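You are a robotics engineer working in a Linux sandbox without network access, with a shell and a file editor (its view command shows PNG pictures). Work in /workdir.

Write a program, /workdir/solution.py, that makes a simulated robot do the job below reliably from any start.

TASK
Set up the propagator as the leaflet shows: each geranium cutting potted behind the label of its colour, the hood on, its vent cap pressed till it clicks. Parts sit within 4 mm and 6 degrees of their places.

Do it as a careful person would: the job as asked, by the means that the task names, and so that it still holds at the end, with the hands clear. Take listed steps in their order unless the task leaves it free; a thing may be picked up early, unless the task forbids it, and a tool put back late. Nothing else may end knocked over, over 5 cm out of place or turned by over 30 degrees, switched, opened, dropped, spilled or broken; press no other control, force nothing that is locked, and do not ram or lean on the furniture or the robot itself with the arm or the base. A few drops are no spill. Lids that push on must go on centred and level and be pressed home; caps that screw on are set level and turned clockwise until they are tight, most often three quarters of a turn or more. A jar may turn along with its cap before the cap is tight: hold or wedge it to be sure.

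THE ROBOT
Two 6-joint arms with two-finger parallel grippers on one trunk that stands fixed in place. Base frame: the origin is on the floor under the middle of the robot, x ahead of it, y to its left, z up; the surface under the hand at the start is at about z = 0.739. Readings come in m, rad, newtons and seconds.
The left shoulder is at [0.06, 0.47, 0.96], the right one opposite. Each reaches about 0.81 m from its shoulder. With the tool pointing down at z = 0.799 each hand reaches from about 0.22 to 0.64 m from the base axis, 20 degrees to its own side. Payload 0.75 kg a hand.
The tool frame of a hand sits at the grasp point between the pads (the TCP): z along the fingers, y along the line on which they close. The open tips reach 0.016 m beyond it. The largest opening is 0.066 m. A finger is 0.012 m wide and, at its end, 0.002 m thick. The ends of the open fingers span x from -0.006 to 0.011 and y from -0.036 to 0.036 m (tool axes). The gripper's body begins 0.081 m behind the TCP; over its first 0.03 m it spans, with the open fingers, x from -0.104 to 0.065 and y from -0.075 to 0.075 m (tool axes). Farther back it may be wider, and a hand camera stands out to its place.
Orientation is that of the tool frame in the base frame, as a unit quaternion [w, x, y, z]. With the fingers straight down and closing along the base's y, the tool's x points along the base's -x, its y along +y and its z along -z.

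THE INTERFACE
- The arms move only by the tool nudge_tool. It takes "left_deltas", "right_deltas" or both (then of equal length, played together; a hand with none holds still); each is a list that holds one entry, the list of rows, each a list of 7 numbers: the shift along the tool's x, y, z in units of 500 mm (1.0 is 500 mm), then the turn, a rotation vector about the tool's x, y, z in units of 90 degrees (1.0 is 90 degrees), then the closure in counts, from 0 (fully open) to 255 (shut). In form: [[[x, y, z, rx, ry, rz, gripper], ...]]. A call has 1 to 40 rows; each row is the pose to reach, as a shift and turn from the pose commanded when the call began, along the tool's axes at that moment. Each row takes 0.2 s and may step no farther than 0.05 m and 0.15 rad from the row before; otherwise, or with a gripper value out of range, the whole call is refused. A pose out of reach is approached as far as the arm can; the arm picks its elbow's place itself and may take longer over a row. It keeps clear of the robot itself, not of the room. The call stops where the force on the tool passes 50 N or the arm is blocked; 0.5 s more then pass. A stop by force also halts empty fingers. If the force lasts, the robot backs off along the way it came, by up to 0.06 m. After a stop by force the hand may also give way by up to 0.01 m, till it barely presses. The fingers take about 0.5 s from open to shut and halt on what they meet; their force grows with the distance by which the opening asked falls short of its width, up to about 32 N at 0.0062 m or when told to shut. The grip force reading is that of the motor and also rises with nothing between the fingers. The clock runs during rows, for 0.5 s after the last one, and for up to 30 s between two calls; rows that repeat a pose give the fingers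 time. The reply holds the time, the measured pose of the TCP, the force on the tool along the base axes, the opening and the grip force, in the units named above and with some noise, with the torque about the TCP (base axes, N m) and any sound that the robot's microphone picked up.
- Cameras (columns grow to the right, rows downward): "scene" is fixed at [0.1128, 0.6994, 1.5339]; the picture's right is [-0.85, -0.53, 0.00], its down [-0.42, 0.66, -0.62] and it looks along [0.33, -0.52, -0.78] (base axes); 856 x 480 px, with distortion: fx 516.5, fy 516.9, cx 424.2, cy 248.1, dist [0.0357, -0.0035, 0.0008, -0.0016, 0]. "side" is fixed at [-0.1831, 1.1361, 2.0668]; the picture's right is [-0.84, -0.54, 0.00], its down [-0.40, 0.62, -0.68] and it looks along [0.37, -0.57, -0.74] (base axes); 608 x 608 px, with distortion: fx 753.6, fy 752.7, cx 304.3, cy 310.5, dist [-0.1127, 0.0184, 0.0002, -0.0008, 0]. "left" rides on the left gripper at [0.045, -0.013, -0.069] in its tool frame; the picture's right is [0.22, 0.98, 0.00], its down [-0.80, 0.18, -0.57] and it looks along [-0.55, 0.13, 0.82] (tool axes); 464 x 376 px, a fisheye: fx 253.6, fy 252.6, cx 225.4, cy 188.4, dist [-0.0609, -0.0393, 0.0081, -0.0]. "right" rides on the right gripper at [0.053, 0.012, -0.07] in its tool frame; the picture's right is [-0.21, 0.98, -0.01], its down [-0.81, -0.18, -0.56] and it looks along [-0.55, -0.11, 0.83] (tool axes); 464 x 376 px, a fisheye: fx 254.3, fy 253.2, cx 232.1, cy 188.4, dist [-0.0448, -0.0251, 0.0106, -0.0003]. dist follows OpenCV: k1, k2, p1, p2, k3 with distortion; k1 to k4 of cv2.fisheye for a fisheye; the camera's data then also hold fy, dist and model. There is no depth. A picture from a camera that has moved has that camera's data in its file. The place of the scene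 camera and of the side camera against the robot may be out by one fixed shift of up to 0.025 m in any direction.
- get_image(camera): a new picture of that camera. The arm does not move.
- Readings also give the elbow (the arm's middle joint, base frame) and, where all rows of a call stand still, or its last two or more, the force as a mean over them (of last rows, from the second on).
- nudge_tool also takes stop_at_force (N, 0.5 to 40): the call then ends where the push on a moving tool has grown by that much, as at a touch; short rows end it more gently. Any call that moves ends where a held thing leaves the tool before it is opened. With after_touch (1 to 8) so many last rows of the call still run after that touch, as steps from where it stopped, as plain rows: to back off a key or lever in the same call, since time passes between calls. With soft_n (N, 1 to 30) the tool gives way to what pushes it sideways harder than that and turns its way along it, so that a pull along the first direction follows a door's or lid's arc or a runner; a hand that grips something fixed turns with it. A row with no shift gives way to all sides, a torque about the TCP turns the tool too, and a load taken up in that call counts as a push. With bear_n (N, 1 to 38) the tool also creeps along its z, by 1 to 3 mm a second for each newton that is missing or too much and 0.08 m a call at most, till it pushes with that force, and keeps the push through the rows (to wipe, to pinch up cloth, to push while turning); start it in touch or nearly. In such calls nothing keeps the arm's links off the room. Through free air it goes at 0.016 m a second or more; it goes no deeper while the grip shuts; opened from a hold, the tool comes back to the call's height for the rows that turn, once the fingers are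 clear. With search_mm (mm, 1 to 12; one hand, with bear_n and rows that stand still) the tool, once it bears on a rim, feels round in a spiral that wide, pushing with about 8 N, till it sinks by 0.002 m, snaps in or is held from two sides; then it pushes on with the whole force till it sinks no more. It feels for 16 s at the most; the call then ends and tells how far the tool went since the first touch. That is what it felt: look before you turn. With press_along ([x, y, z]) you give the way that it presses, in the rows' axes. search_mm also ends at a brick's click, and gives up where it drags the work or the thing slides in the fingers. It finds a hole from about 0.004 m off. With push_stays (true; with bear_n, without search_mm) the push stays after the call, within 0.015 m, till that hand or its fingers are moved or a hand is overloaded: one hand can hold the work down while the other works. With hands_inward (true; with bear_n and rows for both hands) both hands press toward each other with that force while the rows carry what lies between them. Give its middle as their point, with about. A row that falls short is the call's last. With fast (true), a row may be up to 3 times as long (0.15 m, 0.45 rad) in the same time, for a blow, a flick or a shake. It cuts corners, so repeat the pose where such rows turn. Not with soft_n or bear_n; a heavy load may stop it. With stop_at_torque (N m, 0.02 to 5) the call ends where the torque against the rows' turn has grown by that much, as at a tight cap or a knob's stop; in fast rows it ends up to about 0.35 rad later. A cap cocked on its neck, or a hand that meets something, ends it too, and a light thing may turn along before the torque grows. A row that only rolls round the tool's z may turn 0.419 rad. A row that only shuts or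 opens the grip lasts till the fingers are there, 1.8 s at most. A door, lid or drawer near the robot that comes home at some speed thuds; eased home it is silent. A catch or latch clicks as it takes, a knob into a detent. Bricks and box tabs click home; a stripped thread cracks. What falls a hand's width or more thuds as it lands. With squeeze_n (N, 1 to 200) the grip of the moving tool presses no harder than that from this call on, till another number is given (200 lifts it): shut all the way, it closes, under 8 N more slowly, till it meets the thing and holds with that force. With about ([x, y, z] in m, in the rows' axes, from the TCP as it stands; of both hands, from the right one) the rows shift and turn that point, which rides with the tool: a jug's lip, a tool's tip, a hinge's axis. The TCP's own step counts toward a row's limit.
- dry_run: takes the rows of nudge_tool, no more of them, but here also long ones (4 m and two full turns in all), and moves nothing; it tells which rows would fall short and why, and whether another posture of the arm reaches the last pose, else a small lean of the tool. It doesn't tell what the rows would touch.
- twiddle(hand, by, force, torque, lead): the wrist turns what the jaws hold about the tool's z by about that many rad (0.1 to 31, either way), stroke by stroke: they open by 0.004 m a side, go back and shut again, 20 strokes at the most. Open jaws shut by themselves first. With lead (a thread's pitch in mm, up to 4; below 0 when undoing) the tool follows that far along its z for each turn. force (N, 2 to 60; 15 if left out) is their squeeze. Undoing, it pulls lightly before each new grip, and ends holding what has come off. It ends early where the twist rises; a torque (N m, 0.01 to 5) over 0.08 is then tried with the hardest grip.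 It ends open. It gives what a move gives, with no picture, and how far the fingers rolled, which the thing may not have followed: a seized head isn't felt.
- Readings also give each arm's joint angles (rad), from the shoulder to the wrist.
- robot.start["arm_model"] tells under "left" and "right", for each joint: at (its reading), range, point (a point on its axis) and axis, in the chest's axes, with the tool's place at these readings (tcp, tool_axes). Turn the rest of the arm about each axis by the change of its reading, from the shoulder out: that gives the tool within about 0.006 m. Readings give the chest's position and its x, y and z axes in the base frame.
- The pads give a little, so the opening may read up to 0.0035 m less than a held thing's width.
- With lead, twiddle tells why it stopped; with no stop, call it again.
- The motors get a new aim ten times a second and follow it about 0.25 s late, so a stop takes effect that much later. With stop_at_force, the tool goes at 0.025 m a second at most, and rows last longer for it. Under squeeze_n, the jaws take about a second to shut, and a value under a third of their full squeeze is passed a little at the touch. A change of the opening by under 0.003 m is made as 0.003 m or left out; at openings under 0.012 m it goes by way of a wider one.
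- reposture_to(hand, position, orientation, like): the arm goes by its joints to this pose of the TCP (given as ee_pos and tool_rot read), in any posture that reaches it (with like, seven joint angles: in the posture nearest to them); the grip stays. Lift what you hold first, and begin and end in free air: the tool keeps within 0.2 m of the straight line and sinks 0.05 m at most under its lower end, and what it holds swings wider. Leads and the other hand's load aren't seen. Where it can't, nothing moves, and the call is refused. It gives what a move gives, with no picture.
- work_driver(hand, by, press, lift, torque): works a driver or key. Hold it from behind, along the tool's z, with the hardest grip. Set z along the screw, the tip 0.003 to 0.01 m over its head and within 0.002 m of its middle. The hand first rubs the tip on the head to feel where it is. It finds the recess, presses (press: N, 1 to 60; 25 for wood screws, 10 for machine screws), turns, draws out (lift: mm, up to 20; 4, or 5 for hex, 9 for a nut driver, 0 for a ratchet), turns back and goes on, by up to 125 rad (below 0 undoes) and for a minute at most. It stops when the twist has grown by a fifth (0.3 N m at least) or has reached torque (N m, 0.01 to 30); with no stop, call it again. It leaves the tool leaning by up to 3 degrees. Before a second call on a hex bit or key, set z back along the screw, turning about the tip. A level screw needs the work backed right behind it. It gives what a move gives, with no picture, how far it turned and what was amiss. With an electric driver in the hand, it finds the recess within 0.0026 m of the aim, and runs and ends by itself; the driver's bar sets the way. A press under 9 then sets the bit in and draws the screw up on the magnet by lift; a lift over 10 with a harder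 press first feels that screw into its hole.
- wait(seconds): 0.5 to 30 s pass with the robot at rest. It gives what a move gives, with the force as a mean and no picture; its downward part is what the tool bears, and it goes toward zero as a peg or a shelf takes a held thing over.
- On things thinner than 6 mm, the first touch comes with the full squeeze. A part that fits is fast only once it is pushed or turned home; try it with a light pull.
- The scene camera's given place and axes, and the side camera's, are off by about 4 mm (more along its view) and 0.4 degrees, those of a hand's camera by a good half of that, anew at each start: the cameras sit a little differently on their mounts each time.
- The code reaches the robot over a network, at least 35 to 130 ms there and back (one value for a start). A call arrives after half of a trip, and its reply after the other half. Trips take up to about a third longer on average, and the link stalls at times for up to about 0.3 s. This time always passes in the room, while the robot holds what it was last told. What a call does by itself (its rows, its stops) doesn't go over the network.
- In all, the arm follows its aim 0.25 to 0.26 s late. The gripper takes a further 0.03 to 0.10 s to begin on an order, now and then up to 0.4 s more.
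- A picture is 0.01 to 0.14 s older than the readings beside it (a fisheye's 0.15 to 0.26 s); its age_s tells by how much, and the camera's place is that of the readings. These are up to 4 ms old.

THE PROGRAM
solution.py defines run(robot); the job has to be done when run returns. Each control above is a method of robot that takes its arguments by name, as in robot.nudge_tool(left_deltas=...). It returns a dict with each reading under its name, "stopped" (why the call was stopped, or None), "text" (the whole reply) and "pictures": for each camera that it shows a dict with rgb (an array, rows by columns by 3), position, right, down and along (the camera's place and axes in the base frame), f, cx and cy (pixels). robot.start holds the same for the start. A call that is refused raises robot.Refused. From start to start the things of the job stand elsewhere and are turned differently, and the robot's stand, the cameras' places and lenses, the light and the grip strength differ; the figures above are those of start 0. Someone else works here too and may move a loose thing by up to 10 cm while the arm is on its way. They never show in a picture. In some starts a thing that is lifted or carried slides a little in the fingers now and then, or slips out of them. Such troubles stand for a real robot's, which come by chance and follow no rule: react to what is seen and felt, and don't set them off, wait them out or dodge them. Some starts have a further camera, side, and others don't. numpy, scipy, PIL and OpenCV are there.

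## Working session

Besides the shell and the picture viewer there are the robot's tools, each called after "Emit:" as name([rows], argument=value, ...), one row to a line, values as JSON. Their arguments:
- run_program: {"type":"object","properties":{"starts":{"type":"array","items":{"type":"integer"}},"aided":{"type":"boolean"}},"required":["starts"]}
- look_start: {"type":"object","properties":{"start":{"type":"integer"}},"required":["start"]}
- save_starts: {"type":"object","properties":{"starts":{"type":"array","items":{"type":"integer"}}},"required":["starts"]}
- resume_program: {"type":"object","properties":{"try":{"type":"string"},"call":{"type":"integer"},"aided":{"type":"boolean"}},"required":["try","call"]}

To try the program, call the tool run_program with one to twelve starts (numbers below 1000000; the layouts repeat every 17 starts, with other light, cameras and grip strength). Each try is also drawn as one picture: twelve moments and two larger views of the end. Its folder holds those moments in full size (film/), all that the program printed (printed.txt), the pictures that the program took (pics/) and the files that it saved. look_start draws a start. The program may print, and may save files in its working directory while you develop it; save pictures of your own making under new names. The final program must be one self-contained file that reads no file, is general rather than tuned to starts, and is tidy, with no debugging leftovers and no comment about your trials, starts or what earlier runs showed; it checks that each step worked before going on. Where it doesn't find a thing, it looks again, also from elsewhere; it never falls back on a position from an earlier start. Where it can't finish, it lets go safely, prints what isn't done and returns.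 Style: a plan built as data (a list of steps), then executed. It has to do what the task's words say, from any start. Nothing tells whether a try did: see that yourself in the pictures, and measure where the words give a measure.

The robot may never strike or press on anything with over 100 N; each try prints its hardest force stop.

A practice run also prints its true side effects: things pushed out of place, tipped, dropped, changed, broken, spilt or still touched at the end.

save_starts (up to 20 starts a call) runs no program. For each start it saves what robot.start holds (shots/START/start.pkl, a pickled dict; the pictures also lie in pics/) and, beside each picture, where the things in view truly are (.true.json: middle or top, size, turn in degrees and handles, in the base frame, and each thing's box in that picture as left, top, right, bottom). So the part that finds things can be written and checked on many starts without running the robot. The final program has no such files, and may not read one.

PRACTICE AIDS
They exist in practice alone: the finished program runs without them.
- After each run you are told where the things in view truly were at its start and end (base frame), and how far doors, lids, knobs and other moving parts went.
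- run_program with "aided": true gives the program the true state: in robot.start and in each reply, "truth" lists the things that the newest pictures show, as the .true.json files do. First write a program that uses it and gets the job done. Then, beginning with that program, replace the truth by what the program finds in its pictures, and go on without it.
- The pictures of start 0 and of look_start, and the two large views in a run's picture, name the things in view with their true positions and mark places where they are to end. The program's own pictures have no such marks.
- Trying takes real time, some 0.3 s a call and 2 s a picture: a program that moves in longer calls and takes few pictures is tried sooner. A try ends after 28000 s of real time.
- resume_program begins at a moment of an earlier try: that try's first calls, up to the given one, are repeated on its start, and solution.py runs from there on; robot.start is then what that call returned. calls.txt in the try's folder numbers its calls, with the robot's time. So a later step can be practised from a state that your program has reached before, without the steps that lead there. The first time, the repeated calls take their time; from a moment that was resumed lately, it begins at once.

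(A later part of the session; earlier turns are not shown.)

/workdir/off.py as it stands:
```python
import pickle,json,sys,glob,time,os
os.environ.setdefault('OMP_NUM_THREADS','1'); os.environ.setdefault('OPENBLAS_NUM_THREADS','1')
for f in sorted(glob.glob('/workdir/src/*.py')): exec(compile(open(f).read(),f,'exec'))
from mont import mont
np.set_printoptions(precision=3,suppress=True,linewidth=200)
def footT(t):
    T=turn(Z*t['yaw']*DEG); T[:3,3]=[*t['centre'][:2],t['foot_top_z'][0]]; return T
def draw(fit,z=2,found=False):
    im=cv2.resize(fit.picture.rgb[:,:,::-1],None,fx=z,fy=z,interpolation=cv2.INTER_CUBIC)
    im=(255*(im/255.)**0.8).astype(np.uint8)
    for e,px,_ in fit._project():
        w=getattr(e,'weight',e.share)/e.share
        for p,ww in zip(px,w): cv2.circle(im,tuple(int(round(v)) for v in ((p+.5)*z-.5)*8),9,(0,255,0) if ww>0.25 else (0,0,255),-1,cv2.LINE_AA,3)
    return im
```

```bash
cd /workdir && python sm.py 015; cat lr.sh lg.sh; ls runs | tail -12; grep -n "CHECKPOINT" runs/015_start29/log.txt | tail -8
```

```text
## 015_start21 124:seat red pot: the red pot GONE | 133:FIND red pot 0.76+0.92 e1 | 222:ins-picu | 229:ins-picu | 343:ins-rela | 446:heard: snap | 561:Not done: press cap
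## 015_start29 78:seat pink pot: the pink pot GONE | 87:FIND pink pot 0.76+1.00 e3 | 111:seat white pot: the white pot GONE | 120:FIND white pot 0.75+0.99 e2 | 364:ins-pula | 406:ins-ho | 412:ins-ho | 419:ins-ho | 425:ins-ho | 432:ins-ho | 476:heard: snap | 481:press cap: the base GONE | 492:FIND base 0.37+0.54 e3 | 494:press cap: the base GONE | 503:FIND base 0.38+0.52 e3 | 505:press cap: the base GONE | 514:FIND base 0.36+0.54 e3 | 516:press cap: the base GONE | 525:FIND base 0.37+0.53 e3 | 527:press cap: the base GONE | 536:FIND base 0.35+0.52 e4 | 538:press cap: the base GONE | 547:FIND base 0.37+0.53 e4 | 549:press cap: the base GONE | 561:Not done: press cap
## 015_start34 48:ins-gr | 131:seat red pot: the red pot GONE | 140:FIND red pot 0.82+0.98 e4 | 371:ins-whla | 385:relay-ca | 432:ins-ho | 438:ins-ho | 470:ins-ca | 491:heard: snap | 511:press cap: the base GONE | 522:FIND base 0.29+0.60 e6 | 565:press cap: the base GONE | 576:FIND base 0.29+0.59 e6 | 588:left hand out of reach, approached as far as the arm can: row 1 (row 1 | 603:left hand out of reach, approached as far as the arm can: row 1 (row 1 | 618:left hand out of reach, approached as far as the arm can: row 1 (row 1 | 622:Not done: press cap
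#!/bin/bash
# lr.sh RUN firstcall lastcall [grep] [width]
sed 's/  */ /g;s/^ //' /workdir/runs/$1*/log.txt | awk -v a=$2 -v b=$3 '$1>=a&&$1<=b' | grep -E "${4:-.}" | cut -d' ' -f1,3- | cut -c1-${5:-150}
#!/bin/bash
# lg.sh RUN "from" "to" [grep]
sed 's/  */ /g' /workdir/runs/$1*/log.txt | awk -v a="CHECKPOINT $2" -v b="CHECKPOINT $3" 'index($0,a){s=1} s&&index($0,b)&&!index($0,a){exit} s' | grep -E "${4:-.}" | cut -c1-${5:-170}
010_start11
011_start0
011_start3
011_start8
012_start0
012_start8
014_start0
014_start4
014_start9
015_start21
015_start29
015_start34
359:314 495.2 === CHECKPOINT seat red label
394:345 541.6 === CHECKPOINT seat purple label
438:382 601.8 === CHECKPOINT stage cap
440:382 601.8 === CHECKPOINT inspect base
498:388 612.5 === CHECKPOINT seat hood
560:443 722.1 === CHECKPOINT seat cap
594:468 755.5 === CHECKPOINT press cap
681:560 966.8 === CHECKPOINT withdraw
```

```bash
cd /workdir && cat src/20_solids.py; cat see.py slides.py hist.py
```

```text
# ---------------------------------------------------------------- shapes

def stroke(start, end, outward, count):
    """Edge samples on a straight line; each row holds point, tangent and outward direction."""
    start, end = np.asarray(start, float), np.asarray(end, float)
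    share = (np.arange(count)[:, None] + 0.7) / (count + 0.4)
    return np.hstack([start + share * (end - start), np.tile([*unit(end - start), *outward], (count, 1))])


def circle(radius, height, count, middle=(0, 0), outward=1):
    angle = (np.arange(count) + 0.5) * 2 * math.pi / count
    radial = np.stack([np.cos(angle), np.sin(angle), 0 * angle], 1)
    return np.hstack([radial * radius + [*middle, height], np.cross(Z, radial), radial * outward])


def rectangle(half, height, counts, middle=(0, 0), outward=1):
    middle = np.array([*middle, height])
    sides = []
    for along, across, count, length, width in ((X, Y, counts[0], *half), (Y, X, counts[1], *half[::-1])):
        for side in (-1, 1):
            centre = middle + across * side * width
            sides.append(stroke(centre - along * length, centre + along * length, across * side * outward, count))
    return np.vstack(sides)


class Hull:
    """A convex solid of one material. With a spacing (mm), its edges are sampled for fitting."""

    def __init__(self, material, corners, spacing=math.inf):
        self.material = material
        self.corners = np.asarray(corners, float)
        hull = ConvexHull(self.corners)
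        self.planes = np.unique(hull.equations.round(5), axis=0)
        samples, faces, skin = [np.zeros((0, 9))], [np.zeros((0, 2, 4))], [self.corners]
        creases = {tuple(sorted(np.delete(face, k))): hull.equations[[number, other]]
                   for number, face in enumerate(hull.simplices) for k, other in enumerate(hull.neighbors[number])}
        for ends, pair in sorted(creases.items()):
            start, end = self.corners[list(ends)]
            length = np.linalg.norm(end - start)
            count = int(length / spacing + 0.53)
            if pair[0, :3] @ pair[1, :3] < 0.9:
                skin.append(stroke(start, end, Z, int(length / 10))[:, :3])
                samples.append(stroke(start, end, unit(pair[:, :3].sum(0)), count))
                faces.append(np.tile(pair, (count, 1, 1)))
        self.samples, self.faces, self.skin = np.vstack(samples), np.vstack(faces), np.vstack(skin)

    def outline(self, eye):
        """Edge samples, and which of them lie on the outline as seen from the eye."""
        facing = self.faces @ [*eye, 1] > 0
        return self.samples, facing[:, 0] != facing[:, 1]

    def entry(self, eye, rays, margin=0.0):
        """How far along each ray the solid begins (infinite where the ray misses it)."""
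        slope = rays @ self.planes[:, :3].T
        slope[np.abs(slope) < 1e-9] = 1e-9
        crossing = (margin - self.planes[:, :3] @ eye - self.planes[:, 3]) / slope
        first = np.where(slope < 0, crossing, 0).max(1)
        last = np.where(slope > 0, crossing, np.inf).min(1)
        return np.where(first < last, first, np.inf)

    def distance(self, points):
        return (points @ self.planes[:, :3].T + self.planes[:, 3]).max(-1)


def corners_of(xs, ys, zs):
    return [(x, y, z) for x in xs for y in ys for z in zs]


def box(material, xs, ys, zs, spacing=math.inf):
    return Hull(material, corners_of(xs, ys, zs), spacing)


class Cone(Hull):
    def __init__(self, material, radii, heights, counts=(0, 0)):
        self.radii, self.heights, self.counts = radii, heights, counts
        super().__init__(material, np.vstack([circle(r, z, 20)[:, :3] for r, z in zip(radii, heights)]))

    def outline(self, eye):
        if not self.counts[0]:
            return super().outline(eye)
        (r0, r1), (z0, z1) = self.radii, self.heights
        flare = (r1 - r0) / (z1 - z0)
        samples, shown = [], []
        for radius, height, side in ((r0, z0, -1), (r1, z1, 1)):
            ring = circle(radius, height, self.counts[0])
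            wall_seen = ((eye - ring[:, :3]) * (ring[:, 6:] - flare * Z)).sum(1) > 0
            ring[:, 6:] = unit(ring[:, 6:] + side * Z)
            samples.append(ring)
            shown.append(wall_seen != (side * (eye[2] - height) > 0))
        cosine = (r0 + flare * (eye[2] - z0)) / (math.hypot(*eye[:2]) + 1e-9)
        for side in (-1, 1):
            angle = math.atan2(eye[1], eye[0]) + side * math.acos(np.clip(cosine, -1, 1))
            radial = np.array([math.cos(angle), math.sin(angle), 0])
            samples.append(stroke(radial * r0 + Z * z0, radial * r1 + Z * z1, radial, self.counts[1]))
            shown.append(np.full(self.counts[1], abs(cosine) < 0.9))
        return np.vstack(samples), np.concatenate(shown)


@dataclass
class Shape:
    """A thing's form in mm, its origin in the middle of its foot."""
    roughness: float  # how far its edges may seem to lie from the model's
    solids: list
    marks: list = field(default_factory=list)  # (samples, material inside, material outside) on upper faces
    swatches: list = field(default_factory=list)  # (shade, samples that have it, samples nearby that don't)

    def __post_init__(self):
        self.corners = np.vstack([solid.corners for solid in self.solids])
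        self.middle = (self.corners.min(0) + self.corners.max(0)) / 2
        self.radius = np.linalg.norm(self.corners - self.middle, axis=1).max()
        self.skin = np.vstack([solid.skin for solid in self.solids])

    def distance(self, points, enough):
        points = points[np.linalg.norm(points - self.middle, axis=1) < self.radius + enough]
        return min(solid.distance(points).min() for solid in self.solids) if len(points) else enough


def clearance(parts, obstacles, enough=30.0):
    """The least gap in mm between two lists of (shape, model matrix) pairs."""
    for shape, model in parts:
        back = np.linalg.inv(model)
        for other, other_model in obstacles:
            relative = back @ other_model
            if np.linalg.norm(moved(relative, other.middle) - shape.middle) < shape.radius + other.radius + enough:
                enough = min(enough, shape.distance(moved(relative, other.skin), enough),
                             other.distance(moved(np.linalg.inv(relative), shape.skin), enough))
    return enough


from off import *
_s=open('/workdir/dev.py').read(); exec(_s[_s.index('def six('):_s.index('SNAPS = {}')])
class Run:
    def __init__(s,run):
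        s.dir=sorted(glob.glob(f'/workdir/runs/{run}*'))[0]; s.d=pickle.load(open(s.dir+'/dev.pkl','rb')); s.start=s.d['start']; s.w=World(s)
        s.files=sorted((f for f in glob.glob(s.dir+'/pics/*.png') if not os.path.basename(f).startswith('000')),key=lambda f:int(os.path.basename(f).split('_')[0]))
        s.truths=[c[2].get('truth') for c in s.d['calls'] if c[0]=='get_image']
    def pic(s,n,after=False):
        cam,a,b=s.d['snaps'][n]; f=s.files[n-1]; assert cam in f,(f,cam); j=json.load(open(f[:-4]+'.json')); j['rgb']=cv2.imread(f)[:,:,::-1].copy()
        restore(s.w,{**b,'cov':a['cov']} if after and b else a); return s.w.situate(Picture(cam,j))
if __name__=='__main__':
    r=Run(sys.argv[1]); ims=[]
    for a in sys.argv[4:]:
        raw=a.endswith('r'); p=r.pic(int(a.rstrip('r')),True); f=Fit(r.w,p,[] if raw else r.w.known())
        for e,px,_ in f._project(): fo,c=e.locate(px,2); e.weight=e.share*(c>0)*(np.linalg.norm(fo-px,axis=1)<1.2)
        ims.append(draw(f,float(sys.argv[3])))
    mont(ims,int(sys.argv[2]),labels=sys.argv[4:])
# how held things move in the hand, by the truth
import pickle,sys,glob,re,numpy as np
from scipy.spatial.transform import Rotation as R
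for f in sorted(sum((glob.glob(f'/workdir/runs/{a}*') for a in sys.argv[1:]),[])):
    C=pickle.load(open(f+'/dev.pkl','rb'))['calls']; o=[]; held=None
    for i,(name,kw,r) in enumerate(C):
        if name!='nudge_tool' or not r.get('truth'): continue
        s='left' if 'left_deltas' in kw else 'right'; shut=kw[s+'_deltas'][0][-1][6]==255
        q=r[s+'_tool_rot']; rel=lambda t:R.from_quat([*q[1:],q[0]]).inv().apply(np.subtract(t['centre'],r[s+'_ee_pos']))*1e3
        if not shut:
            if held and held[0]==s: held=None
            continue
        if 'squeeze_n' in kw and r[s+'_finger_gap']>.0005:
            t=min((t for t in r['truth'] if 'base' not in t['name']),key=lambda t:np.linalg.norm(rel(t))); held=[s,t['name'],rel(t),t['tilt'],r[s+'_finger_gap']]
        elif held and held[0]==s:
            c=[t for t in r['truth'] if t['name']==held[1]]
            if c:
                t=min(c,key=lambda t:np.linalg.norm(rel(t))); d=rel(t)-held[2]
                if np.linalg.norm(d)>5.5: o.append('%d %s %s tilt%d gap%+.1f'%(i+1,held[1].split()[-1],d.round().astype(int),t['tilt'],1e3*(r[s+'_finger_gap']-held[4])))
                held[2:]=rel(t),t['tilt'],r[s+'_finger_gap']
    print(f.split('/')[-1],' | '.join(o))
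import pickle,sys,glob,numpy as np
d=pickle.load(open(glob.glob(f'/workdir/runs/{sys.argv[1]}*')[0]+'/dev.pkl','rb')); last=None
lo,hi=(int(sys.argv[3]),int(sys.argv[4])) if len(sys.argv)>3 else (0,1e9)
for i,c in enumerate(d['calls']):
    for t in c[2].get('truth') or []:
        if all(w in t['name'] for w in sys.argv[2].split()) and lo<=i+1<=hi:
            k=(*t['centre'],t['yaw'],t['tilt'])
            if k!=last: print(i+1,*k,end=' | ')
            last=k
print()
```

```bash
cd /workdir && ./lr.sh 015_start29 388 482 . 160
```

```text
388 look#117 l base n5 0.97 err[ 2.9 -1.9 1.4] yaw0 tilt 0/0
388 SHOWS purple label True 0.91
388 SEAT grid True [-1.1 -0.2 0.5] 0 err[ 2.7 -1.8 2.1] yaw0 tilt 0/0
388 SEAT grid True [-1.1 -0.2 0.5] 0 err[ 2.7 -1.8 2.1] yaw0 tilt 0/0
388 SEAT purple pot True [ 0.2 -0.1 0.7] 1 err[ 3.2 -2. 2.9] yaw0 tilt 1/0
388 SEAT purple pot True [ 0.2 -0.1 0.7] 1 err[ 3.2 -2. 2.9] yaw0 tilt 1/0
388 SEAT pink pot True [0.7 0.9 0.5] 1 err[ 3.1 -2.3 2.5] yaw0 tilt 1/0
388 SEAT pink pot True [0.7 0.9 0.5] 1 err[ 3.1 -2.3 2.5] yaw0 tilt 1/0
388 SEAT white pot True [-0.5 0.8 0.3] 2 err[ 3.8 -2.1 2.3] yaw0 tilt 2/0
388 SEAT white pot True [-0.5 0.8 0.3] 2 err[ 3.8 -2.1 2.3] yaw0 tilt 2/0
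388 SEAT red pot True [0.4 0.6 0.6] 2 err[ 3.5 -1.2 2.5] yaw0 tilt 2/0
388 SEAT red pot True [0.4 0.6 0.6] 2 err[ 3.5 -1.2 2.5] yaw0 tilt 2/0
388 SEAT red cutting True [0. 0. 0.] 2 err[ 5.5 -3.4 3.3] yaw0 tilt 2/0
388 SEAT red cutting True [0. 0. 0.] 2 err[ 5.5 -3.4 3.3] yaw0 tilt 2/0
388 SEAT white cutting True [ 0. -0. 0.] 2 err[2.9 0.1 3.1] yaw0 tilt 2/0
388 SEAT white cutting True [ 0. -0. 0.] 2 err[2.9 0.1 3.1] yaw0 tilt 2/0
388 SEAT pink cutting True [ 0. 0. -0.] 1 err[ 1.6 -0.9 3.4] yaw0 tilt 1/0
388 SEAT pink cutting True [ 0. 0. -0.] 1 err[ 1.6 -0.9 3.4] yaw0 tilt 1/0
388 SEAT purple cutting True [-0. -0. 0.] 1 err[ 1.9 -3.4 3.7] yaw0 tilt 1/0
388 SEAT purple cutting True [-0. -0. 0.] 1 err[ 1.9 -3.4 3.7] yaw0 tilt 1/0
388 SEAT pink label True [ 0.6 0.9 -0.3] 1 err[ 3.6 -1. 1.5] yaw-0 tilt 1/5
388 SEAT pink label True [ 0.6 0.9 -0.3] 1 err[ 3.6 -1. 1.5] yaw-0 tilt 1/5
388 SEAT white label True [ 0.3 -0.6 0.1] 0 err[ 3.2 -1.8 1.7] yaw1 tilt 0/0
388 SEAT white label True [ 0.3 -0.6 0.1] 0 err[ 3.2 -1.8 1.7] yaw1 tilt 0/0
388 SEAT red label True [ 0.1 0.5 -0.2] 1 err[ 3.1 -2. 1.4] yaw1 tilt 1/0
388 SEAT red label True [ 0.1 0.5 -0.2] 1 err[ 3.1 -2. 1.4] yaw1 tilt 1/0
388 SEAT purple label True [ 0.1 0.4 -0.1] 1 err[ 4.3 -2.1 1.8] yaw2 tilt 1/0
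388 SEAT purple label True [ 0.1 0.4 -0.1] 1 err[ 4.3 -2.1 1.8] yaw2 tilt 1/0
388 === CHECKPOINT seat hood
388 ROUTE hood 2.9 ('left', 21, 0, False) 0s
389 move l [540.2 291.9 141.8] miss [ 1.7 -0.4 -0.1 0.2 0.4 0.3] F [-7.5 2.9 1.3]
390 look#118 l hood n1 0.72 err[ 2.8 -0.1 0.9] yaw1 tilt 0/0
392 move l [618.7 317.9 155.1] miss [-0.3 1. 1.8 0.1 -0. -0.1] F [-11.9 4. -1.5]
393 look#119 l hood n1 0.55 err[ 3. -0.8 0.9] yaw1 tilt 0/0
394 move l [632.5 317.2 119.6] miss [ 0.8 0.2 -1.6 -0. 0.2 -0.3] F [-11.3 2.4 0.2]
395 look#120 l hood n1 0.49 err[ 2.7 -0.9 0.8] yaw1 tilt 0/0
396 move l [636.9 317.1 107.4] miss [ 0.5 1.8 0. -0.2 -0.2 0.1] F [-8.2 2.2 1.5]
397 move l [640.2 317.1 99. ] miss [ 2.4 0.6 0.1 -0.1 -0.2 0.1] F [-11. 4.7 -0.2]
398 shut gap 47.4
399 move l [642.3 317.7 139.1] miss [ -3.4 -0.8 -10.3 0.2 1.1 -0.2] F [-0.9 0.6 -7.7]
400 look#121 l hood n1 0.49 err[ 2.9 -1.3 2.2] yaw1 tilt 1/1
401 move l [464.9 282.9 178.9] miss [ 0.3 -2. 5. -0.1 -0.5 -0.1] F [ 0.6 -0.6 2.1]
402 look#122 l base n8 0.71 base:0.2 red label:0.2 err[ 3.5 -1.6 1.2] yaw0 tilt 0/0
402 look#122 l hood n1 0.68 err[ 2.4 -1.1 1.4] yaw-0 tilt 0/1
403 move l [468.4 283.4 152.8] miss [1.3 1. 0.1 0. 0. 0.1] F [ 2.1 -1.4 2. ]
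405 move l [466.2 280.7 139.2] miss [ 2.6 -1. 4.8 -0.4 -0.5 0.5] F [ 8.5 -3.3 0.6]
406 move l [464.6 282.4 136.8] miss [ 4.5 -1.1 7. -0.7 -1.1 0.1] F [ 6.9 -5.1 5.4]
406 INSERT hood False [3.1 6. 7. ]
407 move l [465.5 283.2 178.9] miss [ 1. 1.3 -3. 0.2 0.1 0.2] F [ 0.6 -0.4 -7.8]
408 look#123 l base n8 0.69 base:0.3 red label:0.3 err[ 3. -1.8 1.2] yaw0 tilt 0/0
408 look#123 l hood n1 0.70 err[ 2. -1.4 1.4] yaw-0 tilt 0/0
409 move l [468. 283.2 152.7] miss [ 0.6 0.6 3.1 0.1 -0.1 0. ] F [ 1.2 -0.6 2.1]
411 move l [466.2 280.8 137. ] miss [ 2.2 -1.4 7.2 -0.7 -0.4 0.1] F [ 7.5 -4.6 -0.5]
412 move l [464.6 282.5 134.6] miss [ 5. -2.7 8.2 -0.7 -1.1 0. ] F [ 3.1 -3.6 12.3]
412 INSERT hood False [4.3 7. 6.1]
413 move l [465.1 283. 178.7] miss [-0.8 1.3 1.1 -0. 0.1 -0.3] F [-0.3 0.6 -7.4]
414 look#124 l base n8 0.71 base:0.2 red label:0.3 err[ 3.1 -1.7 1.2] yaw0 tilt 0/0
414 look#124 l hood n1 0.68 err[ 1.5 -0.7 1.5] yaw0 tilt 1/0
415 move l [468.3 283.4 152.4] miss [ 1.7 -0.3 2.3 -0.1 -0.2 0.3] F [ 1.6 -1.1 1.9]
416 move l [466.8 283.7 150.8] miss [ 1.4 -0.6 2. -0.3 -0.3 0.4] F [ 1.3 -1.4 1.6]
418 move l [465.2 282.2 137.1] miss [ 2.8 -2.2 6.7 -0.7 -0.5 0.8] F [ 7.7 -5.2 1.6]
419 move l [463.6 284. 134.7] miss [ 4.6 -4.7 8.4 -0.7 -1.4 0.4] F [ 4.2 -4.9 12.2]
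419 INSERT hood False [5.1 5.9 6.6]
420 move l [465.4 283.2 178.5] miss [-0.2 -0.5 -1.3 -0.2 0. 0. ] F [ 0.5 -0.6 -7.4]
421 look#125 l base n8 0.73 base:0.2 red label:0.3 err[ 2.5 -1.9 1.2] yaw0 tilt 0/0
421 look#125 l hood n1 0.68 err[ 1.6 -1.7 1.2] yaw-0 tilt 1/0
422 move l [467.8 283.2 152.2] miss [ 1.1 0.4 3.1 0.1 -0.2 0.3] F [2.3 0. 2.6]
424 move l [465.5 280.9 136.5] miss [ 1.4 -2.8 7.1 -0.7 -0.7 0.6] F [ 7.8 -4.9 -0.8]
425 move l [463.9 282.7 134.1] miss [ 4. -4.3 8.8 -0.9 -1.2 0.5] F [ 4.1 -4.3 11.8]
425 INSERT hood False [6.2 5.7 6.6]
426 move l [465. 283. 178.3] miss [-0.8 -0.1 0.9 0.1 -0.1 0.1] F [ 0.2 -0.4 -7.4]
427 look#126 l base n8 0.72 base:0.3 red label:0.3 err[ 2.7 -0.8 1.2] yaw0 tilt 0/0
427 look#126 l hood n1 0.66 err[ 1.7 -1. 1.6] yaw-0 tilt 1/1
428 move l [468.2 284.3 152. ] miss [ 3.3 -0.4 1.2 -0.2 0.1 0.2] F [ 0. -1.3 2.5]
429 move l [466.1 284.9 151.1] miss [ 1.9 -1.8 3.3 -0.2 -0.2 0. ] F [ 1.4 -0.4 2.8]
431 move l [464.7 283.8 136.4] miss [ 2.3 -2.1 6.3 -0.8 -0.3 0.7] F [ 7.6 -4.1 -0.3]
432 move l [463.1 285.6 134. ] miss [ 5.9 -4.5 8.6 -1. -1.2 0.5] F [ 1.4 -3.8 11.8]
432 INSERT hood False [4.8 6.2 6.6]
433 move l [465.4 284.2 178. ] miss [-0.1 -0.9 -0.4 -0. 0.2 0.1] F [ 0.5 -0.8 -7.4]
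434 look#127 l base n8 0.67 base:0.2 red label:0.5 err[ 2.4 -1.7 1.2] yaw0 tilt 0/0
434 look#127 l hood n1 0.56 err[ 1.5 -1.5 1.1] yaw-0 tilt 1/1
435 move l [468.1 283.4 151.9] miss [ 2.9 -0.3 3. -0. -0.2 0.1] F [ 0.9 -1.3 2.3]
436 move l [465.7 283.6 149.8] miss [ 1.6 1.1 3. -0.1 -0.3 0.3] F [ 1.6 -1. 1.6]
438 move l [464.6 281.1 135.8] miss [ 2.8 -0.8 2.6 0. -0.1 0. ] F [ 6.6 -2.4 -1.4]
439 move l [463. 282.9 133.4] miss [ 3.2 -1.4 4.8 -0.3 -0.6 0.5] F [ 6.8 -5.2 -1.5]
439 INSERT hood True [2.3 2.3 2.2]
441 move l [449. 281.4 214.2] miss [ 1.7 0.8 4. -0.3 -0.6 -0.1] F [ 0.7 0. -5.7]
443 look#128 l base n9 0.72 base:0.4 red label:0.3 err[ 2.7 -1.5 1.2] yaw-0 tilt 0/0
443 SHOWS hood True 0.67
443 SEAT hood True [ 0.7 -0.5 -0.4] 0 err[ 2.4 -1. 0.7] yaw1 tilt 0/0
443 === CHECKPOINT seat cap
443 ROUTE cap 10.4 ('left', 34, 0.0, False) 0s
444 move l [538. 152.1 176. ] miss [-3.5 0.4 -2.5 0.4 0.2 0.1] F [-6. 5.4 -1.3]
445 look#129 l cap n1 1.00 err[ 3.5 -0.7 1. ] yaw0 tilt 0/0
447 move l [618.4 133.9 58.9] miss [ 4.3 -1.3 4.4 -0.4 -0.2 -0.1] F [ 2.3 -1.5 3.5]
448 look#130 l cap n1 1.00 err[ 4.2 -1.3 1. ] yaw0 tilt 0/0
449 move l [637.4 122.8 27.4] miss [-1.1 0.9 -2.4 -0.1 0.2 0. ] F [-12.7 7.6 1.5]
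450 look#131 l cap n1 1.00 err[ 4.2 -1.1 1. ] yaw0 tilt 0/0
451 move l [643.7 119.3 16.6] miss [-0.9 -0.2 0.3 -0.1 0.1 0.1] F [-13.2 8.2 2.1]
452 move l [648.1 116.8 9.2] miss [ 0.4 -0.8 0.4 0.4 0.1 0.1] F [-13. 8.4 2.4]
453 shut gap 29.1
454 move l [648.6 115.7 49.8] miss [-0. 0.1 -5.1 0.3 0.2 -0.1] F [ 2.6 -1.2 -5.1]
455 look#132 l cap n1 0.44 err[ 3.7 -0.5 0.8] yaw0 tilt 1/0
455 look#132 l cap n1 0.56 err[ 3.7 -0.5 0.8] yaw0 tilt 1/0
456 move l [463.8 194.7 177.4] miss [-1.7 -0.6 1.8 -0.4 -0.2 -0.4] F [ 7.2 -5.7 -0.4]
457 look#133 l base n7 0.76 base:0.1 err[ 3.1 -1.4 1.2] yaw-0 tilt 0/0
457 look#133 l cap n1 0.44 err[ 2.9 -1. 0.1] yaw0 tilt 1/1
457 look#133 l cap n1 0.44 err[ 2.9 -1. 0.1] yaw0 tilt 1/1
458 move l [463.9 195. 146.2] miss [-0.3 -2.1 1.4 -0.2 0. -0.2] F [ 0.7 -1. 2.7]
459 look#134 l base n7 0.68 base:0.0 err[ 2.8 -1.7 1.2] yaw-0 tilt 0/0
459 look#134 l cap n1 0.40 err[ 2.6 -1. -0.1] yaw0 tilt 0/1
459 look#134 l cap n1 0.60 err[ 1.4 -0.7 1.6] yaw0 tilt 1/1
460 move l [465.4 195.5 142.3] miss [ 1.7 3.7 1.6 -0. -0.1 0.3] F [ 0.9 -0.9 3.9]
461 look#135 l base n8 0.69 base:0.0 err[ 2.5 -1.4 1.2] yaw-0 tilt 0/0
461 look#135 l cap n1 0.65 err[ 1.9 -0.8 1.5] yaw0 tilt 1/1
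462 move l [463.8 193.5 141.9] miss [-0.5 0.8 0.3 -0.1 -0. 0. ] F [ 0.9 -1. 2.6]
463 look#136 l base n9 0.70 base:0.0 pink label:0.2 err[ 2.4 -1.2 1.2] yaw-0 tilt 0/0
463 look#136 l cap n1 0.78 err[ 2.1 -0.8 1.8] yaw0 tilt 0/2
464 move l [464.1 194.1 133.6] miss [-0. 0.5 3.9 -0.2 -0.2 -0.1] F [-0.9 0.2 5.4]
464 INSERT cap True [ 0.3 -0.3 5.1]
466 move l [444.3 200.9 208.6] miss [-0.4 1.2 -2.1 0.1 0.1 0. ] F [ 0. -0.1 -6.2]
468 look#137 l base n10 0.72 base:0.1 red label:0.4 err[ 2.6 -1.5 1.2] yaw0 tilt 0/0
468 SHOWS cap True 1.00
468 SEAT cap True [0.7 0.9 2.7] 1 err[ 3.4 -0.9 -0.6] yaw0 tilt 1/0
468 === CHECKPOINT press cap
469 move l [461.2 195.1 184.1] miss [ 0.6 0.6 0.3 0. -0.2 -0. ] F [-8.8 5.4 -2.5]
470 look#138 l base n12 0.58 base:0.1 red label:0.5 purple label:0.5 hood:0.4 err[ 2.8 -1.5 1.2] yaw-0 tilt 0/0
471 shut gap 0.0
472 move l [460.6 195.2 159.4] miss [ 0.9 -0.3 2.6 -0.3 -0.2 -0. ] F [ 2.3 -1.5 4. ]
473 move l [460.6 195.2 147.4] miss [ 0.3 -0.6 1.5 -0.1 -0.3 -0. ] F [ 2.3 -1.4 3.4]
474 BEAR 12 [ 2.1 -1. -0.5 -0.3 -0.7 -0. ] [ 0.6 0.4 15.3]
475 BEAR 20 [ 1.8 -1.3 -0.6 -0.5 -0.8 -0. ] [ 0.1 0.4 22. ]
476 TEXT nudge_tool heard: snap
476 BEAR 27 [ 1.9 -1. -1.1 -0.5 -0.9 -0.1] [ 0.6 0.4 29.4]
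477 BEAR 33 [ 2.5 -1.8 0.2 -0.7 -0.9 -0. ] [ 1. -0.5 36.6]
478 BEAR 38 [ 1.8 -1.3 0.1 -0.6 -0.8 0. ] [ 0.5 -1. 39.9]
481 look#139 l base n12 0.49 base:0.2 red label:0.5 pink label:0.1 hood:0.2 err[1.8 0.5 1.2] yaw-0 tilt 0/0
481 look#139 l base n12 0.49 base:0.2 red label:0.5 pink label:0.1 hood:0.2 err[1.8 0.5 1.2] yaw-0 tilt 0/0
481 COLOUR base 0.00
481 PRINT press cap: the base is not where it was
482 move l [457.8 197.3 171. ] miss [ 0.4 -0.4 -18.6 -1.1 -1.5 -0.1] F [ 2.9 -1.7 2. ]
```

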